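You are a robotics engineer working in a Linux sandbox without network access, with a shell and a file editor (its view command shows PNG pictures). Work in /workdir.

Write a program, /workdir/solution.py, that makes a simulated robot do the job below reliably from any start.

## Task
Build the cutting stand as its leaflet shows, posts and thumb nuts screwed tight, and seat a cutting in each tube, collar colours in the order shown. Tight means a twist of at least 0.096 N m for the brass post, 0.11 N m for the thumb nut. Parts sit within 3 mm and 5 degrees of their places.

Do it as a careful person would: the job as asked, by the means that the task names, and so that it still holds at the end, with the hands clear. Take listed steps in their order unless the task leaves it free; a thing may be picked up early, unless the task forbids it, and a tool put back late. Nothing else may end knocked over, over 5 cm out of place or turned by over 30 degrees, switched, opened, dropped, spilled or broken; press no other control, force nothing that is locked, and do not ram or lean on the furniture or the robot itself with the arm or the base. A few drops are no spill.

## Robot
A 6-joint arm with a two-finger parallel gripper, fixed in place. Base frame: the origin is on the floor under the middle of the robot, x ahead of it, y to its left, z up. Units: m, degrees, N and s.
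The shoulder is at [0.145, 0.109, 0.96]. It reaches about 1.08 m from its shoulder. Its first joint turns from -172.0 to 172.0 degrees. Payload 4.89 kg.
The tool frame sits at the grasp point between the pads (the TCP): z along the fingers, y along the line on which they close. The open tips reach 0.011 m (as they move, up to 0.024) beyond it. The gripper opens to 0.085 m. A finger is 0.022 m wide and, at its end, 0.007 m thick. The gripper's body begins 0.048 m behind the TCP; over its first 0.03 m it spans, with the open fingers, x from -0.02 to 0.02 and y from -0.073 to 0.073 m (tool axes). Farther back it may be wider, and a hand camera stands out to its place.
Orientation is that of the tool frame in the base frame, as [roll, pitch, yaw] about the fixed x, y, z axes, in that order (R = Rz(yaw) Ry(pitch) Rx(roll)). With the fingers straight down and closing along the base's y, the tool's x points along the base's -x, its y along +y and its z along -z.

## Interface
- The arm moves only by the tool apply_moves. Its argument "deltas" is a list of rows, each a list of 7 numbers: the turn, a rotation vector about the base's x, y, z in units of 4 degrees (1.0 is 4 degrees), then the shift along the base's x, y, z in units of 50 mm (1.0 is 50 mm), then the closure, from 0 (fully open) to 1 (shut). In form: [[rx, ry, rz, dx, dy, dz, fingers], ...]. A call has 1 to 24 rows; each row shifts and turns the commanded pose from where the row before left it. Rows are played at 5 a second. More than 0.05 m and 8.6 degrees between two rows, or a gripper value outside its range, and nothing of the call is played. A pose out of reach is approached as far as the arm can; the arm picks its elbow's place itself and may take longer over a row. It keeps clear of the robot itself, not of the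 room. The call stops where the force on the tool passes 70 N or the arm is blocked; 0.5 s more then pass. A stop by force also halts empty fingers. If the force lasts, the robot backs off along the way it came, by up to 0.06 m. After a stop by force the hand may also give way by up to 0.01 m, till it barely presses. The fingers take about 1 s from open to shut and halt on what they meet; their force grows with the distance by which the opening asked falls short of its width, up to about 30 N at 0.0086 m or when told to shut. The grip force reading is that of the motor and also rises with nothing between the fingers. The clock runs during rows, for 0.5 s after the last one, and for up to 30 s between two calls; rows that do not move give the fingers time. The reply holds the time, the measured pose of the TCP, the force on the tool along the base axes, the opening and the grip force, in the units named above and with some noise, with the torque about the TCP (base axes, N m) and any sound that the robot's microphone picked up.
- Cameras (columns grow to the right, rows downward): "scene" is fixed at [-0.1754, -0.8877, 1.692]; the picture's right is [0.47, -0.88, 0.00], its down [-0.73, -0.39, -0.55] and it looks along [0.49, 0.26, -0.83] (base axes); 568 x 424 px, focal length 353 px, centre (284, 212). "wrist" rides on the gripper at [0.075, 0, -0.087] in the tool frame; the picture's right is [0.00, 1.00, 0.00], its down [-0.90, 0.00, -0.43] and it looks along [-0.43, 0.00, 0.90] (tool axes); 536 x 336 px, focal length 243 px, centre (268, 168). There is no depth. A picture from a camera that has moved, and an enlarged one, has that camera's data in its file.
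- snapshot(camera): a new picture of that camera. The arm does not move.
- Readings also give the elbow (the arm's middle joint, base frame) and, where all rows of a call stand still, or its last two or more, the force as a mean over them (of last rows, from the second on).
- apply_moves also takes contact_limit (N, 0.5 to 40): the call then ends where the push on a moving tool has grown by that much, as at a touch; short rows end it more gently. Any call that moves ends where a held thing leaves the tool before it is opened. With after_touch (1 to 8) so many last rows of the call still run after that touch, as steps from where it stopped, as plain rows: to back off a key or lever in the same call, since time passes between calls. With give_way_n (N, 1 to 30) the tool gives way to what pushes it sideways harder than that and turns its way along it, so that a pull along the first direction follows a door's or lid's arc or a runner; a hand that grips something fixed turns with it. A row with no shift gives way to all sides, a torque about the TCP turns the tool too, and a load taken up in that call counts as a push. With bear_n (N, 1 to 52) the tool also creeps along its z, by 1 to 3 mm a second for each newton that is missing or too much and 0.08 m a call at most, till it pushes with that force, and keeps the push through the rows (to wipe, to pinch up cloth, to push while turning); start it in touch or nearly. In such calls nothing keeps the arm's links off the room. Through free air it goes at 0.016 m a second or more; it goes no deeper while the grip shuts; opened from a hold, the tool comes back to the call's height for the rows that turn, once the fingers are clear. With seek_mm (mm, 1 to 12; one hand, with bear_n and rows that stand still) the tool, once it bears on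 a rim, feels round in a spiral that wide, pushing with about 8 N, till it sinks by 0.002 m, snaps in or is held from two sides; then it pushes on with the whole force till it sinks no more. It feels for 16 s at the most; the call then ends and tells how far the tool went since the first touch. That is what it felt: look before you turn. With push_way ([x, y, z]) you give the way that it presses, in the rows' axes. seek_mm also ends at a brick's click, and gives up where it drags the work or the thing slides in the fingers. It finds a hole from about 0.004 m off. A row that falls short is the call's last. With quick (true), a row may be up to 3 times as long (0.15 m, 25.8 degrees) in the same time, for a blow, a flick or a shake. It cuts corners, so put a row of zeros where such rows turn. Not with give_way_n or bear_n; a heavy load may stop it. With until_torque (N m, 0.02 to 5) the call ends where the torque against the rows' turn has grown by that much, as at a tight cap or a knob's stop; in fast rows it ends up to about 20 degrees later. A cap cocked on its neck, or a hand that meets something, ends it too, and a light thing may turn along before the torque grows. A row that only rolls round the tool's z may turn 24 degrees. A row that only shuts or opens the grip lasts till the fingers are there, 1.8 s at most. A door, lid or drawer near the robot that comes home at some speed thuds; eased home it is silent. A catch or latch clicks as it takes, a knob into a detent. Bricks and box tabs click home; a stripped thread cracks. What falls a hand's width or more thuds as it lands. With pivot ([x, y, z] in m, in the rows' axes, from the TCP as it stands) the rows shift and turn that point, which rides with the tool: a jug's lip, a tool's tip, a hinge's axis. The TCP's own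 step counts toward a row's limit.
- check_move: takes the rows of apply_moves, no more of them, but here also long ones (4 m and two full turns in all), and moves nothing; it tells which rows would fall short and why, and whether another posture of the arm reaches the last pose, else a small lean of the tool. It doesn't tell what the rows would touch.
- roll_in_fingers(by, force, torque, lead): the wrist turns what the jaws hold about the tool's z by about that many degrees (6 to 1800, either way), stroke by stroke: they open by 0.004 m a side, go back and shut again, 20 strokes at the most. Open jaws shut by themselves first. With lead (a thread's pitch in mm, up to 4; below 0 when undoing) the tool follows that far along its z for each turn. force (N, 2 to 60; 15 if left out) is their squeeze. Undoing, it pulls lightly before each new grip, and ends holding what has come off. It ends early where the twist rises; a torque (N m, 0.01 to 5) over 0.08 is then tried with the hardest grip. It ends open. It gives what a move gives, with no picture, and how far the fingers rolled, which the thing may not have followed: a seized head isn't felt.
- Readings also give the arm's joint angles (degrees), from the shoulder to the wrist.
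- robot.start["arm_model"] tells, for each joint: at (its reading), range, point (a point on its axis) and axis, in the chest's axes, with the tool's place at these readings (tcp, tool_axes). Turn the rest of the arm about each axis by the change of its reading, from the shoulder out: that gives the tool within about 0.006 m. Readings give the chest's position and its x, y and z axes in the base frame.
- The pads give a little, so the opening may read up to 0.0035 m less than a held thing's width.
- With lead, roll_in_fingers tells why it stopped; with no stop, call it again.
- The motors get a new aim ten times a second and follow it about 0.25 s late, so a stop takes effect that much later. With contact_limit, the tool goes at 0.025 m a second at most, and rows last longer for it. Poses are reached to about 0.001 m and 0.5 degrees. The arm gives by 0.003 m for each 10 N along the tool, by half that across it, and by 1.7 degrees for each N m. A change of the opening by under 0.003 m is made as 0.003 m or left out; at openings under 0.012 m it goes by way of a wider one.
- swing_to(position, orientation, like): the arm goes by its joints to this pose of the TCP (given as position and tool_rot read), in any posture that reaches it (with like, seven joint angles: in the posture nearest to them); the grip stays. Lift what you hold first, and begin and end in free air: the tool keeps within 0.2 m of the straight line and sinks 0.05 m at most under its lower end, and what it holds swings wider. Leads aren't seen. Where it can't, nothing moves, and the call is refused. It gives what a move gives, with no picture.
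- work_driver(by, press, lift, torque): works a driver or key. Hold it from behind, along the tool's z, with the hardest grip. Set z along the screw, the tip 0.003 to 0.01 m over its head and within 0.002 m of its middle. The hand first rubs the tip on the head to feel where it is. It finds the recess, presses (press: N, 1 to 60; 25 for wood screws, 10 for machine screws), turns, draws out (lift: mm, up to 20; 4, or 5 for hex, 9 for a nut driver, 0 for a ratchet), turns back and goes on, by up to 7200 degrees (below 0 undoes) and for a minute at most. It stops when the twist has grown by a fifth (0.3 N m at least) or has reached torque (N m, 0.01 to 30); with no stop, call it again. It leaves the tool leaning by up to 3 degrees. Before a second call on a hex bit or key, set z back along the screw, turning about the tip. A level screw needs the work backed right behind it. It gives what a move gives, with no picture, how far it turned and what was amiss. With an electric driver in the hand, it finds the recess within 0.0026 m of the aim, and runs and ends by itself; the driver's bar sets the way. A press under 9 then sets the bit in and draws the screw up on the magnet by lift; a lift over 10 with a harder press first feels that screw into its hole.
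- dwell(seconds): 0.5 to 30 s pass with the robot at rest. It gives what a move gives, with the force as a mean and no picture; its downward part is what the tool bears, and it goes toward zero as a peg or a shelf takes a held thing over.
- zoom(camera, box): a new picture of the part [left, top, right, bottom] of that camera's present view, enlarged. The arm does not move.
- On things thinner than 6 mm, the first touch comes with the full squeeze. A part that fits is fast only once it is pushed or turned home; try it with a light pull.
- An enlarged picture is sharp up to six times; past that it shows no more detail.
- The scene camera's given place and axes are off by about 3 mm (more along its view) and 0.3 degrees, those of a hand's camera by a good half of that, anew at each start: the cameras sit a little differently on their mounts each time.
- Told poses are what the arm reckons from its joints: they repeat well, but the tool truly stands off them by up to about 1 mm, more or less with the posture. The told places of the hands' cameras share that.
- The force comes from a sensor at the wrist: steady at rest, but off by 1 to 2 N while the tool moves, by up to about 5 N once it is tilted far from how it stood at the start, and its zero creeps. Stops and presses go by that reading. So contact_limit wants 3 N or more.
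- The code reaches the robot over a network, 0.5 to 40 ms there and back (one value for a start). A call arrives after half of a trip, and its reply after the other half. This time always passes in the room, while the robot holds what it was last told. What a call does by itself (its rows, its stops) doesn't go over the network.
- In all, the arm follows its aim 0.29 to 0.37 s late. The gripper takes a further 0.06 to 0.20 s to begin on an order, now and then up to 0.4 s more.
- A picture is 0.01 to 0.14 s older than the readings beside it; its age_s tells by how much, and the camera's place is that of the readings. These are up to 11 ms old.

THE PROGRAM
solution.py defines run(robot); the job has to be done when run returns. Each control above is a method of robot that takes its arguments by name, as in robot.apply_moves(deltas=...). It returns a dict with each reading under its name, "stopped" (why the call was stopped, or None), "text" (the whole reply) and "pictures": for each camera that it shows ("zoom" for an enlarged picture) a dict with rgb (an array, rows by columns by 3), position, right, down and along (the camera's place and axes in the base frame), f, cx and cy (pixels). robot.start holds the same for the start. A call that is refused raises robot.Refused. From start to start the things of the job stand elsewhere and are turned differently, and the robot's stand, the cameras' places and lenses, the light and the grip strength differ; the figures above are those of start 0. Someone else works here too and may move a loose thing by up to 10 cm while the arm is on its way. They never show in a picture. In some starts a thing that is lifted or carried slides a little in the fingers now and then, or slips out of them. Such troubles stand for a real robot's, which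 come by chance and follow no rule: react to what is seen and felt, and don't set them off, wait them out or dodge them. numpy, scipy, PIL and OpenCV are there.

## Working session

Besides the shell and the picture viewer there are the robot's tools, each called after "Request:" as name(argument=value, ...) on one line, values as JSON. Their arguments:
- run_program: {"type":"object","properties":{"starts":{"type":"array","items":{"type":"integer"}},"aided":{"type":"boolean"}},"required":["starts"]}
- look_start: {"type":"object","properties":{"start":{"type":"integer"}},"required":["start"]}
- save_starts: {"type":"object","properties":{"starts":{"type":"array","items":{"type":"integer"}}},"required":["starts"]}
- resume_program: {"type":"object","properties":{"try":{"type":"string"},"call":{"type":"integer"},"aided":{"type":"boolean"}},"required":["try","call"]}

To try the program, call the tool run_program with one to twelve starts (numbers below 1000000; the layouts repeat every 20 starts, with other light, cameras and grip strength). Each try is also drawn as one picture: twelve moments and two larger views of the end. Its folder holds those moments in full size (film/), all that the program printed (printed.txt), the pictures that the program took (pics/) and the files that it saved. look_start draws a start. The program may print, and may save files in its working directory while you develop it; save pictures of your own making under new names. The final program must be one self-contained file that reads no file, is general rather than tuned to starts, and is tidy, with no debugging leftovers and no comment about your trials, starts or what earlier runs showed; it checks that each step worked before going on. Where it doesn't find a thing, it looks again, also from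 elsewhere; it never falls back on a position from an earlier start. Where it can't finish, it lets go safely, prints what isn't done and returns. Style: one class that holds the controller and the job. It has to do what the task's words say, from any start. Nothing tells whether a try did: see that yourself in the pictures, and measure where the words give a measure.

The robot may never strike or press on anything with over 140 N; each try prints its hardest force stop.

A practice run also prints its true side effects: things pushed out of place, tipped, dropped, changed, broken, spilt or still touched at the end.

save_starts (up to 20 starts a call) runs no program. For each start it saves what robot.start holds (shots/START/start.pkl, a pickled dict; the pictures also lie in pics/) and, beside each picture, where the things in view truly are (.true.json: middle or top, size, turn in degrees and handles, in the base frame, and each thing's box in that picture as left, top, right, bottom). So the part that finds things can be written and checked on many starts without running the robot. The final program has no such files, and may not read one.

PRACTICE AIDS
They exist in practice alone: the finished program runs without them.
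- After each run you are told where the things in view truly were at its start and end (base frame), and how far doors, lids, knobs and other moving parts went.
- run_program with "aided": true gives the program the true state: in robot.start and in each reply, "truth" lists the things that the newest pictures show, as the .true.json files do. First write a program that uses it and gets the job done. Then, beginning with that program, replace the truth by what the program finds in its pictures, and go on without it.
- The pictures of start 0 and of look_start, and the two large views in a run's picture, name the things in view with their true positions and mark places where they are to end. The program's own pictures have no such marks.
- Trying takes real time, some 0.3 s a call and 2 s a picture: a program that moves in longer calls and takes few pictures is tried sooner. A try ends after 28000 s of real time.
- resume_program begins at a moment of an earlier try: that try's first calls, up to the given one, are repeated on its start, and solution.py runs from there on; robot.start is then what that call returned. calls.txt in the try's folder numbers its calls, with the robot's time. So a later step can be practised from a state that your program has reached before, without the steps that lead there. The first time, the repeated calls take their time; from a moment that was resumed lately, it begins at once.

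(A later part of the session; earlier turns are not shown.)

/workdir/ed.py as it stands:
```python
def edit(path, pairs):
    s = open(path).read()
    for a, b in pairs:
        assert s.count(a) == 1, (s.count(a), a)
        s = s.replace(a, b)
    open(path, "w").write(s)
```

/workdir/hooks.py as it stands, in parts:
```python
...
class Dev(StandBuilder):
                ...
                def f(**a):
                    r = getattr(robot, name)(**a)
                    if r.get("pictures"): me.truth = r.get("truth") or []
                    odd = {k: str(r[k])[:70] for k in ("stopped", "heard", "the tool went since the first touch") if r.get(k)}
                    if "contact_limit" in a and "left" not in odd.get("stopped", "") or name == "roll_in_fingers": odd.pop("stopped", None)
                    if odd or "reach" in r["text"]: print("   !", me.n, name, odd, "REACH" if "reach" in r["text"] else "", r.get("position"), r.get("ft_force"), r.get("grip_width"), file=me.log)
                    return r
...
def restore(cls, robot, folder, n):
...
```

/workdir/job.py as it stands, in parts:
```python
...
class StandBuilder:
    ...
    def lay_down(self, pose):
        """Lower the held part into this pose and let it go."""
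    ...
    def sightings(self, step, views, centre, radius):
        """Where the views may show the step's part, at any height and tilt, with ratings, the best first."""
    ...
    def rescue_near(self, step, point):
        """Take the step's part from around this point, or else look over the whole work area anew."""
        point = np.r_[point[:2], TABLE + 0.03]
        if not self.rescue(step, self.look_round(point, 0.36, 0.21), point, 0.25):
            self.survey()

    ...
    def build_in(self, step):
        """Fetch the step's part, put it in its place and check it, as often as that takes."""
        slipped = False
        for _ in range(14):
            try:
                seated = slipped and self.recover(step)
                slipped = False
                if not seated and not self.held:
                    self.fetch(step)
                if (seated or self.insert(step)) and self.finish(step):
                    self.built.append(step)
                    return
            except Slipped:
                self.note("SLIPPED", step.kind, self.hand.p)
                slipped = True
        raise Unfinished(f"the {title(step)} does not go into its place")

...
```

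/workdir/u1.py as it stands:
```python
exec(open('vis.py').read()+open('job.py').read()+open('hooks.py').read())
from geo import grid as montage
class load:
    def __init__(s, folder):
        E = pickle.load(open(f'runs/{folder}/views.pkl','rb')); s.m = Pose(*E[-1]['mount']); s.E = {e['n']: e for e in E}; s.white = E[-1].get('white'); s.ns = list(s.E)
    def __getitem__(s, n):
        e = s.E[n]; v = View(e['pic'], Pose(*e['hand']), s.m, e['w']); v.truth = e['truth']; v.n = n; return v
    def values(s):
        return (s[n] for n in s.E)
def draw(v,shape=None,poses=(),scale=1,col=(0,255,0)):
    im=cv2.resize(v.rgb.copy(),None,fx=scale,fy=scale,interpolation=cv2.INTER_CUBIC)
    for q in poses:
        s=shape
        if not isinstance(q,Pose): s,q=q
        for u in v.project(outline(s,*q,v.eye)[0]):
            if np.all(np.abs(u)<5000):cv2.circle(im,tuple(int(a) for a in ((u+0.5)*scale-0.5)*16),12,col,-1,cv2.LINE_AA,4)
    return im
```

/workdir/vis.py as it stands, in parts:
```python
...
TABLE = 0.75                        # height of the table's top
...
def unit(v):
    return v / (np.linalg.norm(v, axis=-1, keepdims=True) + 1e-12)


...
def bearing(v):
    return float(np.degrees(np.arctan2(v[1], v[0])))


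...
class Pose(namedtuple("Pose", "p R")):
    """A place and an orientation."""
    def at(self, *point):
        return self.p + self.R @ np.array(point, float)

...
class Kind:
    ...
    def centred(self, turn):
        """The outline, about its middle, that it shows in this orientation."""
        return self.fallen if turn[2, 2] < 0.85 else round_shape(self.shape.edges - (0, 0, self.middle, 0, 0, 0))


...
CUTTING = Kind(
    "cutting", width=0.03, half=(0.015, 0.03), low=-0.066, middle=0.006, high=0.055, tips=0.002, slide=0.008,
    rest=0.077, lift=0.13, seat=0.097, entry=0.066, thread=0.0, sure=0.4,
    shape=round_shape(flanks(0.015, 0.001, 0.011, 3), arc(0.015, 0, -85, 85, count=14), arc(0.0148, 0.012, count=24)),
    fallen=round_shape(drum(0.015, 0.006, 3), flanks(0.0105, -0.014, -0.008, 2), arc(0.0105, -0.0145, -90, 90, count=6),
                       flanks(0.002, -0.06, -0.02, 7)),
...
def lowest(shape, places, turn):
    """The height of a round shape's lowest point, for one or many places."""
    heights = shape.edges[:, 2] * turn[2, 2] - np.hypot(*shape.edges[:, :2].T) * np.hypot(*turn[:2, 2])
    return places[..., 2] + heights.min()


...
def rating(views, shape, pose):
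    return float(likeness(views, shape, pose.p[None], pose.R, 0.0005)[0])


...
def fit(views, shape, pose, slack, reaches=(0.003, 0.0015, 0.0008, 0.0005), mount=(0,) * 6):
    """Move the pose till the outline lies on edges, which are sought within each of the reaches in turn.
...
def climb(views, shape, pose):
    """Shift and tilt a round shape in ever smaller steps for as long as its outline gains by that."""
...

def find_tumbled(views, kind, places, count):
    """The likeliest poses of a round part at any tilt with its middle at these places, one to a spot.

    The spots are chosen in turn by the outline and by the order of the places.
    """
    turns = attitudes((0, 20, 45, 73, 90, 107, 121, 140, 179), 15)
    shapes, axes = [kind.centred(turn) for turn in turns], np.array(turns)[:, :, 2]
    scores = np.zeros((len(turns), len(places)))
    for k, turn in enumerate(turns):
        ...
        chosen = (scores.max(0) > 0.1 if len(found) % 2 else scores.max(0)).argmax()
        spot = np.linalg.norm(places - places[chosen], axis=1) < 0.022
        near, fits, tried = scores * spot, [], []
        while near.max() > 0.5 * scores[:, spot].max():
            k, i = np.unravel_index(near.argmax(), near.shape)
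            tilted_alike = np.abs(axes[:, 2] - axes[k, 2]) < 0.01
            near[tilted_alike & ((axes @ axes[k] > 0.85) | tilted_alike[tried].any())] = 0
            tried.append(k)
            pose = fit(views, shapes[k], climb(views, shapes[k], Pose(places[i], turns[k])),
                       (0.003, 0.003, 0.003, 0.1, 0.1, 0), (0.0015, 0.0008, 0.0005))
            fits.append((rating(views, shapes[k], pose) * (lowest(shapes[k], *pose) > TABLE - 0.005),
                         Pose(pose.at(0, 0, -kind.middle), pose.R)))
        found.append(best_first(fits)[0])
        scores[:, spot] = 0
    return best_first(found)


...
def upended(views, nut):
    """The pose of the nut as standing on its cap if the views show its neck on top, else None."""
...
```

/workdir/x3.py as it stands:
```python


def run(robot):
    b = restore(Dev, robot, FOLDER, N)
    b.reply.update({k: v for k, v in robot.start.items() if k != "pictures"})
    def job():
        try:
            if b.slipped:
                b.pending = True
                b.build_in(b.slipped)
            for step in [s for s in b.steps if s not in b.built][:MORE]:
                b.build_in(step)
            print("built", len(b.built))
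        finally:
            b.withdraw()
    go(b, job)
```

```bash
cd /workdir && paste old.txt <(cut -d' ' -f4- new.txt)
```

```text
029132 192 thum 0.81 t1/0 e1	0.80 t1/0 e1
029132 397 tube 0.28 t15/0 e52	[]
029132 403 tube 0.31 t93/0 e507	0.32 t113/0 e529
029132 437 tube []	[]
029132 445 tube []	0.38 t0/0 e439
029132 452 tube []	[]
029132 458 tube 0.33 t87/0 e538	0.31 t96/0 e538
029133 168 thum 0.79 t179/180 e1	0.87 t1/180 e5
029133 230 thum 0.78 t178/180 e1	0.87 t0/180 e5
029134 172 thum 0.20 t12/0 e32	[]
029134 230 thum 0.32 t20/0 e16	[]
029134 248 thum []	[]
029134 266 thum []	[]
029134 272 thum []	[]
029134 278 thum []	[]
029134 282 thum []	[]
029135 313 tube 0.57 t108/73 e2	0.61 t107/73 e1
029135 365 tube []	[]
029135 373 tube 0.55 t107/73 e2	0.57 t73/73 e1
029135 381 tube []	[]
029135 401 tube []	[]
029135 409 tube []	[]
029135 417 tube 0.54 t108/73 e1	0.59 t73/73 e1
029135 425 tube 0.12 t121/73 e214	0.26 t22/73 e190
029135 444 tube 0.55 t107/73 e1	0.59 t107/73 e1
029135 452 tube 0.23 t23/73 e435	0.22 t23/73 e437
029135 452 tube 0.23 t23/73 e435	0.22 t23/73 e437
029135 460 tube 0.21 t16/73 e452	0.25 t16/73 e452
029136 313 tube 0.68 t91/90 e1	0.71 t91/90 e2
029136 339 tube 0.60 t89/90 e3	0.74 t90/90 e1
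029136 445 cutt 0.62 t139/139 e1	0.71 t40/139 e25
029136 467 cutt 0.69 t89/90 e2	0.69 t89/90 e2
029137 199 thum []	[]
029137 217 thum []	[]
029138 67 post 0.83 t0/0 e2	0.83 t0/0 e2
029138 245 tube 0.50 t90/90 e1	0.52 t89/90 e1
029138 381 tube []	0.24 t40/90 e338
029138 389 tube 0.58 t90/90 e1	0.60 t90/90 e1
029138 518 cutt 0.62 t89/90 e1	0.62 t89/90 e1
029138 543 cutt 0.65 t89/90 e2	0.66 t89/90 e2
029139 209 thum 0.79 t1/180 e4	0.80 t1/180 e4
032135 313 tube 0.54 t108/73 e1	0.57 t107/73 e1
032135 342 tube 0.66 t90/90 e0	0.64 t89/90 e0
033139 209 thum 0.79 t1/180 e4	0.79 t1/180 e4
033139 234 thum 0.64 t89/90 e2	0.64 t89/90 e2
034153 177 thum 0.79 t2/0 e1	0.78 t2/0 e1
034153 310 tube 0.64 t14/17 e5	0.62 t15/17 e4
035140 92 post 0.80 t118/117 e0	0.80 t118/117 e0
035140 100 post 0.80 t118/117 e0	0.80 t118/117 e0
035140 108 post 0.80 t118/117 e1	0.80 t118/117 e1
035140 116 post 0.79 t118/117 e0	
035140 124 post 0.79 t118/117 e1	
035140 152 post 0.77 t90/90 e1	
036153 310 tube 0.64 t17/17 e2	
037161 97 post 0.54 t104/90 e7	
037161 129 post 0.56 t83/90 e5	
037161 149 post 0.66 t86/90 e2	
037161 157 post 0.52 t104/90 e10	
037161 177 post 0.56 t88/90 e3	
```

```bash
cd /workdir && sleep 45; paste old.txt <(cut -d' ' -f4- new.txt) | tail -9; cat > w4.py <<'EOF'
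exec(open('u1.py').read())
def views_at(f, n):
    L=load(f); S=pickle.load(open(f'runs/{f}/states.pkl','rb')); b=restore(Dev,None,f,max(k for k in S if k<=n))
    ns=[k for k in L.ns if k<=n][-4:]; V=[L[k] for k in ns if L[k].f==L[ns[-1]].f or abs(L[k].f/L[ns[-1]].f-1)<.35]
    A=np.zeros((3,3)); r=np.zeros(3)
    for v in V:
        d=unit(v.axes @ np.r_[(np.array(v.rgb.shape[1::-1])/2 - v.centre)/v.f, 1]); M=np.eye(3)-np.outer(d,d); A+=M; r+=M@v.eye
    return b, V, np.linalg.lstsq(A,r,rcond=None)[0]
EOF
cat w4.py > w5.py; cat >> w5.py <<'EOF'
for n in (168, 230):
    b, V, c = views_at('029_start133', n); q = b.sightings(b.slipped or b.steps[len(b.built)], V, c, 0.04)[0][1]; u = upended(V, q); print(n, u and (u.p, u.tilt))
b, V, c = views_at('029_start136', 445)
step = b.slipped; f = b.sightings(step, V, c, 0.04); print([(round(s,2), q.p, q.tilt, bearing(q.R[:,2])) for s, q in f])
q = f[0][1]; m = Pose(q.at(0,0,CUTTING.middle), q.R)
cv2.imwrite('t.png', np.vstack([np.hstack([draw(v, CUTTING.fallen, [m]) for v in V[k:k+2]]) for k in (0, 2)])[..., ::-1])
EOF
python w5.py
```

```text
035140 116 post 0.79 t118/117 e0	
035140 124 post 0.79 t118/117 e1	
035140 152 post 0.77 t90/90 e1	
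036153 310 tube 0.64 t17/17 e2	
037161 97 post 0.54 t104/90 e7	
037161 129 post 0.56 t83/90 e5	
037161 149 post 0.66 t86/90 e2	
037161 157 post 0.52 t104/90 e10	
037161 177 post 0.56 t88/90 e3	
168 (array([ 0.4108, -0.5724,  0.7664]), 180.0)
230 (array([ 0.4108, -0.5725,  0.7666]), 180.0)
[(np.float64(0.71), array([ 0.5511, -0.308 ,  0.8098]), 40.15406632866914, -123.64079479006645), (np.float64(0.27), array([ 0.5496, -0.317 ,  0.83  ]), 128.75016896594033, 49.017261654348495)]
```

View /workdir/t.png

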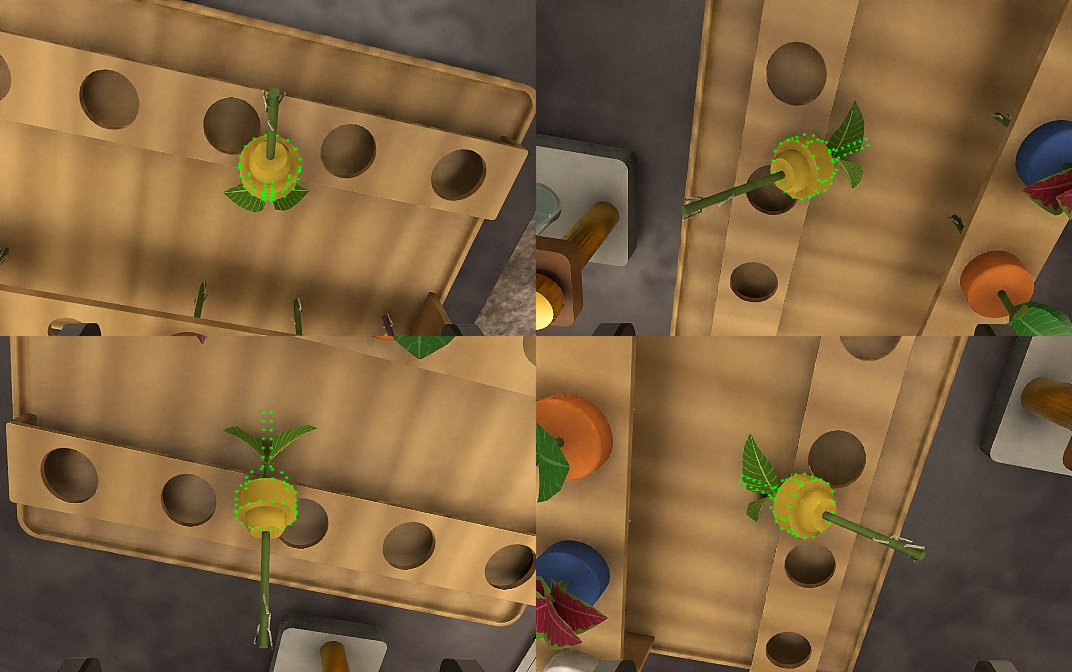

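```bash
cd /workdir && cat > e.py <<'EOF'
from ed import edit
edit('vis.py', [
('''            pose = fit(views, shapes[k], climb(views, shapes[k], Pose(places[i], turns[k])),
                       (0.003, 0.003, 0.003, 0.1, 0.1, 0), (0.0015, 0.0008, 0.0005))
            fits.append((rating(views, shapes[k], pose) * (lowest(shapes[k], *pose) > TABLE - 0.005),
''', '''            pose = climb(views, shapes[k], Pose(places[i], turns[k]))
            shape = kind.centred(pose.R)
            pose = fit(views, shape, pose, (0.003, 0.003, 0.003, 0.1, 0.1, 0), (0.0015, 0.0008, 0.0005))
            fits.append((rating(views, shape, pose) * (lowest(shape, *pose) > TABLE - 0.005),
''')])
EOF
python e.py; (timeout 570 python v8.py vis.py 037_start161 029_start136 035_start140 036_start153 > n1.txt 2>&1 &); timeout 560 python v8.py vis.py 029_start138 032_start135 033_start139 034_start153 024_start83 024_start88 024_start96 025_start123 025_start129 028_start126 > n2.txt 2>&1; sleep 5; cat n1.txt n2.txt
```

```text
037161 97 post 0.74 t90/90 e1
037161 129 post 0.74 t90/90 e0
037161 149 post 0.80 t90/90 e1
037161 157 post 0.76 t91/90 e1
037161 177 post 0.72 t89/90 e1
037161 185 post 0.83 t90/90 e0
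029136 313 tube 0.71 t91/90 e2
029136 339 tube 0.74 t90/90 e1
029136 445 cutt 0.62 t139/139 e1
029136 467 cutt 0.69 t89/90 e2
035140 92 post 0.80 t118/117 e0
035140 100 post 0.80 t118/117 e0
035140 108 post 0.80 t118/117 e1
035140 116 post 0.79 t118/117 e0
035140 124 post 0.79 t118/117 e1
035140 152 post 0.77 t90/90 e1
036153 310 tube 0.35 t26/17 e30
029138 67 post 0.83 t0/0 e2
029138 245 tube 0.52 t89/90 e1
029138 381 tube 0.20 t83/90 e337
029138 389 tube 0.60 t90/90 e1
029138 518 cutt 0.62 t89/90 e1
029138 543 cutt 0.66 t89/90 e2
032135 313 tube 0.57 t107/73 e1
032135 342 tube 0.64 t89/90 e0
033139 209 thum 0.79 t1/180 e4
033139 234 thum 0.64 t89/90 e2
034153 177 thum 0.78 t2/0 e1
034153 310 tube 0.62 t15/17 e4
02483 92 post []
02483 118 post []
02483 122 post 0.38 t59/0 e292
02483 126 post 0.35 t71/0 e288
02483 130 post 0.38 t59/0 e290
02483 134 post []
02483 138 post 0.38 t60/0 e289
02483 142 post []
02483 146 post []
02483 150 post []
02483 154 post []
02483 158 post []
02483 162 post []
02483 166 post []
02483 170 post []
02483 174 post 0.37 t59/0 e290
02483 178 post 0.34 t71/0 e289
02483 182 post 0.35 t71/0 e289
02483 186 post 0.34 t71/0 e289
02483 190 post 0.35 t25/0 e286
02483 194 post []
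02483 198 post 0.40 t55/0 e287
02483 202 post []
02483 206 post []
02483 210 post []
02483 228 post 0.86 t0/0 e1
02483 236 post 0.85 t0/0 e1
02483 240 post []
```

```bash
cd /workdir && cat w4.py > w5.py; cat >> w5.py <<'EOF'
b, V, c = views_at('036_start153', 310)
step = b.slipped or b.steps[len(b.built)]; kind = step.kind
t = min([t for v in V for t in v.truth if 'glass' in t['name']], key=lambda t: np.linalg.norm(c - t['centre'])); print(t['centre'], t['tilt'], c)
_climb, _fit = climb, fit
def climb(views, shape, pose):
    q = _climb(views, shape, pose)
    s = kind.centred(q.R)
    f = _fit(views, s, q, (0.003, 0.003, 0.003, 0.1, 0.1, 0), (0.0015, 0.0008, 0.0005))
    o = _fit(views, shape, pose, (0.003, 0.003, 0.003, 0.1, 0.1, 0), (0.005, 0.003, 0.0015, 0.0008, 0.0005))
    D = lambda p, s: f"{rating(views, s, p):.2f} t{p.tilt:.0f} w{bearing(p.R[:,2]):.0f} {((p.p - t['centre'])*1000).round(0)}"
    print("start", D(pose, shape), "| climb", D(f, s), "| old", D(o, shape))
    return q
f = b.sightings(step, V, c, 0.04); print([(round(s,2), q.p, q.tilt, bearing(q.R[:,2])) for s, q in f])
EOF
python w5.py
```

```text
[0.606, -0.499, 0.827] 17 [ 0.6079 -0.4967  0.8246]
start 0.46 t20 w80 [ 6. -6. -2.] | climb 0.48 t18 w85 [ 8. -4. -3.] | old 0.64 t17 w56 [ 1. -1. -2.]
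start 0.34 t0 w0 [10. 10. -8.] | climb 0.57 t11 w44 [ 2.  4. -4.] | old 0.62 t16 w51 [ 1.  1. -3.]
start 0.24 t179 w0 [10. 10. -2.] | climb 0.59 t166 w-122 [3. 1. 0.] | old 0.38 t173 w-119 [ 6.  6. -2.]
start 0.21 t20 w40 [ 6.  6. 22.] | climb 0.33 t28 w29 [-3.  6. 29.] | old 0.23 t21 w39 [ 5.  6. 26.]
start 0.17 t45 w42 [10. 10. 22.] | climb 0.24 t45 w34 [15.  9. 21.] | old 0.25 t40 w43 [11. 10. 22.]
start 0.22 t140 w-135 [10. 10. 22.] | climb 0.30 t153 w-136 [ 6.  6. 21.] | old 0.24 t140 w-137 [11. 10. 22.]
start 0.14 t179 w0 [ 2.  2. 22.] | climb 0.15 t179 w-9 [ 1.  0. 29.] | old 0.17 t179 w-49 [ 1.  2. 26.]
start 0.17 t121 w-137 [18. 18. 10.] | climb 0.24 t129 w-141 [16. 12. 15.] | old 0.15 t112 w-133 [21. 21.  8.]
start 0.23 t20 w160 [26.  6.  4.] | climb 0.35 t26 w160 [30.  4. -1.] | old 0.24 t23 w164 [29.  7.  4.]
start 0.12 t90 w-135 [10.  6. 16.] | climb 0.15 t101 w-141 [ 8.  9. 14.] | old 0.14 t82 w-133 [ 8.  9. 20.]
start 0.12 t90 w45 [10.  6. 16.] | climb 0.16 t78 w39 [ 8.  9. 14.] | old 0.14 t98 w47 [ 8.  9. 19.]
start 0.13 t73 w31 [ 6.  6. 22.] | climb 0.16 t63 w34 [ 7.  8. 22.] | old 0.14 t70 w32 [ 8.  7. 22.]
start 0.13 t0 w0 [ 6.  6. 22.] | climb 0.30 t17 w26 [ 2.  8. 19.] | old 0.15 t1 w-85 [ 5.  7. 20.]
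start 0.12 t140 w22 [18. 14. 34.] | climb 0.16 t143 w22 [16. 13. 35.] | old 0.16 t143 w20 [17. 13. 33.]
start 0.13 t107 w-141 [10. 10. 16.] | climb 0.14 t106 w-137 [10. 11. 15.] | old 0.17 t110 w-139 [ 8. 10. 20.]
start 0.09 t45 w-148 [14. 10. 34.] | climb 0.15 t45 w-145 [11. 12. 41.] | old 0.10 t45 w-148 [14. 10. 36.]
start 0.09 t121 w34 [10. 10. 34.] | climb 0.15 t111 w41 [12. 10. 25.] | old 0.13 t118 w36 [ 8. 11. 38.]
start 0.11 t107 w47 [14. 10. 34.] | climb 0.15 t99 w42 [11. 13. 29.] | old 0.14 t103 w49 [12. 14. 40.]
start 0.12 t73 w-141 [18. 14. -2.] | climb 0.16 t65 w-153 [ 22.   9. -11.] | old 0.16 t70 w-136 [16. 16. -7.]
[(np.float64(0.35), array([ 0.6574, -0.503 ,  0.7786]), 26.118722651957118, 160.28250886082034)]
```

```bash
cd /workdir && cat > e.py <<'EOF'
from ed import edit
edit('vis.py', [
('''            pose = climb(views, shapes[k], Pose(places[i], turns[k]))
            shape = kind.centred(pose.R)
            pose = fit(views, shape, pose, (0.003, 0.003, 0.003, 0.1, 0.1, 0), (0.0015, 0.0008, 0.0005))
            fits.append((rating(views, shape, pose) * (lowest(shape, *pose) > TABLE - 0.005),
                         Pose(pose.at(0, 0, -kind.middle), pose.R)))
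''', '''            start = Pose(places[i], turns[k])
            fits.append(fit_tumbled(views, kind, start, (0.005, 0.003)))
            if len(tried) < 4:
                fits.append(fit_tumbled(views, kind, climb(views, shapes[k], start)))
'''),
('''def find_tumbled(views''', '''def fit_tumbled(views, kind, middle, reaches=()):
    """The rating and pose of a round part whose middle has about this pose."""
    shape = kind.centred(middle.R)
    middle = fit(views, shape, middle, (0.003, 0.003, 0.003, 0.1, 0.1, 0), (*reaches, 0.0015, 0.0008, 0.0005))
    return (rating(views, shape, middle) * (lowest(shape, *middle) > TABLE - 0.005),
            Pose(middle.at(0, 0, -kind.middle), middle.R))


def find_tumbled(views''')])
EOF
python e.py; (timeout 570 python v8.py vis.py 037_start161 029_start136 036_start153 035_start140  > n1.txt 2>&1 &); timeout 560 python v8.py vis.py 029_start138 032_start135 033_start139 034_start153 029_start133 025_start123 025_start129 028_start126 > n2.txt 2>&1; sleep 45; cat n1.txt n2.txt
```

```text
037161 97 post 0.74 t90/90 e1
037161 129 post 0.74 t90/90 e0
037161 149 post 0.80 t90/90 e1
037161 157 post 0.76 t91/90 e1
037161 177 post 0.72 t89/90 e1
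037161 185 post 0.83 t90/90 e0
029136 313 tube 0.71 t91/90 e2
029136 339 tube 0.74 t90/90 e1
029136 445 cutt 0.62 t139/139 e1
029136 467 cutt 0.69 t89/90 e2
036153 310 tube 0.64 t17/17 e2
035140 92 post 0.80 t118/117 e0
035140 100 post 0.80 t118/117 e0
035140 108 post 0.80 t118/117 e1
035140 116 post 0.79 t118/117 e0
035140 124 post 0.79 t118/117 e1
035140 152 post 0.77 t90/90 e1
029138 67 post 0.83 t0/0 e2
029138 245 tube 0.51 t90/90 e1
029138 381 tube []
029138 389 tube 0.59 t90/90 e1
029138 518 cutt 0.62 t89/90 e1
029138 543 cutt 0.65 t89/90 e2
032135 313 tube 0.57 t107/73 e1
032135 342 tube 0.66 t90/90 e0
033139 209 thum 0.79 t1/180 e4
033139 234 thum 0.64 t89/90 e2
034153 177 thum 0.79 t2/0 e1
034153 310 tube 0.64 t14/17 e5
029133 168 thum 0.87 t1/180 e5
029133 230 thum 0.87 t0/180 e5
025123 301 tube 0.74 t15/15 e1
025129 94 post 0.84 t0/0 e2
028126 353 cutt 0.69 t77/78 e2
028126 370 cutt 0.67 t78/79 e2
028126 394 cutt 0.64 t89/90 e1
```

```bash
cd /workdir && cat > e.py <<'EOF'
from ed import edit
edit('job.py', [
('''        slipped = False
        for _ in range(14):
            try:''', '''        slipped = False
        for attempt in range(14):
            try:'''),
('''                    self.built.append(step)
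                    return
''', '''                    self.built.append(step)
                    return
                if self.held and attempt % 5 == 4:
                    self.lay_down(self.source)
                    self.rescue_near(step, self.source.p)
'''),
('''"""Fetch the step's part, put it in its place and check it, as often as that takes."""''',
 '''"""Fetch the step's part, put it in its place and check it; if it keeps failing, take the part anew."""''')])
EOF
python e.py; cat res.sh; ./res.sh 037_start161 81 0; tail -5 solution.py
```

```text
#!/bin/bash
(cat vis.py job.py hooks.py x3.py; echo "FOLDER, N, MORE = '$1', $2, ${3:-1}") > solution.py
            print("built", len(b.built))
        finally:
            b.withdraw()
    go(b, job)
FOLDER, N, MORE = '037_start161', 81, 0
```

Request:
resume_program(try="037_start161", call=81, aided=true)

```text
start 161: the program ran to its end; ended at 819 s after 141 calls; force stops 0; side effects: none; picture: runs/038_start161/film.png
truly, at the start (base frame, m): stand base middle [0.32, -0.685, 0.767], turned -64.0 degrees; tube rail middle [0.088, -0.873, 0.788], turned -45.0 degrees; glass tube middle [0.425, -0.343, 0.826], turned -134.0 degrees; pothos cutting middle [0.636, -0.391, 0.844], turned -44.0 degrees; glass tube middle [0.47, -0.386, 0.826], turned -134.0 degrees; inch plant cutting middle [0.502, -0.262, 0.843], turned -44.0 degrees; glass tube middle [0.514, -0.429, 0.826], turned -134.0 degrees; mint cutting middle [0.681, -0.434, 0.839], turned -44.0 degrees; glass tube middle [0.559, -0.471, 0.826], turned -134.0 degrees; coleus cutting middle [0.546, -0.305, 0.842], turned -44.0 degrees; glass tube middle [0.604, -0.514, 0.826], turned -134.0 degrees; pilea cutting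 middle [0.593, -0.347, 0.84], turned -44.0 degrees; brass post middle [0.156, -0.75, 0.819], turned -135.0 degrees; brass post middle [0.219, -0.813, 0.819], turned -135.0 degrees; thumb nut middle [0.083, -0.758, 0.782], turned -135.0 degrees; thumb nut middle [0.147, -0.822, 0.782], turned -135.0 degrees
truly, at the end (base frame, m): stand base middle [0.321, -0.686, 0.767], turned -65.0 degrees; tube rail middle [0.088, -0.873, 0.788], turned -45.0 degrees; glass tube middle [0.425, -0.343, 0.826], turned -134.0 degrees; pothos cutting middle [0.636, -0.391, 0.844], turned -44.0 degrees; glass tube middle [0.47, -0.386, 0.826], turned -134.0 degrees; inch plant cutting middle [0.502, -0.262, 0.843], turned -44.0 degrees; glass tube middle [0.514, -0.429, 0.826], turned -134.0 degrees; mint cutting middle [0.681, -0.434, 0.839], turned -44.0 degrees; glass tube middle [0.559, -0.471, 0.826], turned -134.0 degrees; coleus cutting middle [0.546, -0.305, 0.842], turned -44.0 degrees; glass tube middle [0.604, -0.514, 0.826], turned -134.0 degrees; pilea cutting middle [0.593, -0.347, 0.84], turned -44.0 degrees; brass post middle [0.26, -0.559, 0.818], turned -26.0 degrees; brass post middle [0.381, -0.813, 0.818], turned 54.0 degrees; thumb nut middle [0.083, -0.758, 0.782], turned -135.0 degrees; thumb nut middle [0.147, -0.822, 0.782], turned -135.0 degrees
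built 2
221 calls 819.2 s 212 cpu
```

```bash
cd /workdir; cut -c1-190 runs/038_start161/log.txt | grep -v TRUTH | head -40; cp vis.py vis_038.py; cp job.py job_038.py; cat mk_final.sh; ./mk_final.sh && python unused.py solution.py; awk 'length>120' solution.py | wc -l; wc -l solution.py; grep -n "note\|print(" solution.py; tail -30 solution.py
```

```text
81 STATE 1 
81 277.1 SLIPPED post [ 0.3396 -0.7319  0.9987]
81 STATE 1 slipped
89 292.7 sighted [(np.float64(0.79), array([ 0.339, -0.725,  0.781]), 90), (np.float64(0.79), array([ 0.339, -0.725,  0.781]), 90), (np.float64(0.7), array([ 0.339, -0.726,  0.768]), 80), (n
97 337.2 examined post 0.731 [ 0.3383 -0.7247  0.7815] yaw 172.5 tilt 90.2 way -66 ERR [-0.1 -0.2  0.3] tyaw -156.0 ttilt 90
97 337.2 bed post [ 0.258  -0.7358  0.759 ] 120.000 0.000
103 364.4 grip post 0.018 43.700 [1.0, 0.3, 0.3]
120 408.3 examined post 0.818 [ 0.2576 -0.7362  0.7594] yaw 43.8 tilt 89.7 way 120 ERR [-0.2 -0.8  0.7] tyaw 30.0 ttilt 90
120 408.3 final hold post 45.000
127 440.2 grip post 0.000 34.400 [-0.5, 1.2, 1.5]
128 441.5 missed post [ 0.225  -0.6805  0.7758] [-0.4, 1.2, 1.5] [-0.03, 0.07, 0.01]
138 463.8 examined post 0.294 [ 0.2225 -0.6925  0.7625] yaw -58.6 tilt 94.2 way 128 ERR [ 19.7 -28.6   0.2] tyaw -144.0 ttilt 90
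146 495.9 examined post
154 528.6 examined post
166 560.5 stock ('post', None) []
178 581.9 stock ('post', None) []
178 581.9 sighted [(np.float64(0.78), array([ 0.201, -0.666,  0.758]), 89), (np.float64(0.78), array([ 0.201, -0.666,  0.758]), 89), (np.float64(0.65), array([ 0.203, -0.664,  0.779]), 105),
186 628.1 examined post 0.809 [ 0.2013 -0.6654  0.7593] yaw 125.9 tilt 89.3 way 126 ERR [-0.4 -0.6  0.8] tyaw -144.0 ttilt 90
186 628.1 final hold post 45.000
195 661.2 grip post 0.018 44.500 [-0.3, 0.8, 1.5]
198 670.0 stand 0.917 [ 0.3207 -0.6847  0.7725] yaw -64.3 tilt 0.0 ERR [-0.3 -0.7  0.5] tyaw -64.0 ttilt 0
199 670.0 held post 0.755 0.750 [0.8 0.  0.1] -0.000 - [ 0.3458 -0.6722  0.9405] yaw -154.0 tilt 44.2 way -154 ERR [ 1.1  0.7 -1.1] tyaw -119.0 ttilt 45 w 0.0182
202 678.0 held post 0.791 0.794 [ 2.3 -0.1 -0.8] -0.000 - [ 0.3814 -0.8118  0.8065] yaw 25.9 tilt 0.2 ERR [ 0.4  0.3 -0.4] tyaw 52.0 ttilt 1 w 0.0182
205 682.1 lowered post 0 [-0.0007  0.0002  0.0037] [-0.3, 1.1, 1.7] True
207 689.9 started 0.000 [-0.7, -0.1, -3.4] 60.400
213 765.0 rolled post 990.000 False [-0.0005 -0.001   0.0656]
214 810.8 rolled post 277.000 True [-0.0002 -0.0015  0.0651]
216 813.4 twist 0.170
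219 816.2 placed post 0.790 [ 0.3818 -0.8136  0.7725] yaw -64.0 tilt 0.0 ERR [ 0.8 -0.6 -0. ] tyaw 54.0 ttilt 0 [-0.6 -1.4  0. ]
#!/bin/bash
OUT=${1:-solution.py}
(cat vis.py; grep -v -E '^\s*self\.note\(' job.py; printf '\n\ndef run(robot):\n    StandBuilder(robot).work()\n') > $OUT && python -m py_compile $OUT
0
1656 solution.py
1648:            print("The stand is built and the five cuttings are seated.")
1651:            print(f"Not finished: {trouble}. Not done: {left if self.steps else 'everything'}.")
        view = self.check_stand()
        for step in cuttings:
            if self.verify(step, view) >= IN_PLACE:
                self.built.remove(step)
                self.stock[CUTTING.name, step.colour] = [self.seat(step)]
                self.build_in(step)

    def withdraw(self):
        """Put a held part back where it came from, and take the hand clear."""
        if self.held:
            with suppress(Slipped, Unfinished, self.robot.Refused):
                self.lay_down(self.source)
        self.held = None
        self.grip(self.reply["grip_width"] + 0.012)
        self.play([self.eased(Pose(np.r_[self.hand.p[:2], z], self.hand.R)) for z in (CLEAR + 0.03, CLEAR + 0.1)
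                   if z > self.hand.p[2]])

    def work(self):
        """Do the job; whatever stops it, end with the hand clear and say what is left."""
        try:
            self.build()
            print("The stand is built and the five cuttings are seated.")
        except Exception as trouble:
            left = ", ".join(title(step) for step in self.steps if step not in self.built)
            print(f"Not finished: {trouble}. Not done: {left if self.steps else 'everything'}.")
        self.withdraw()


def run(robot):
    StandBuilder(robot).work()
```

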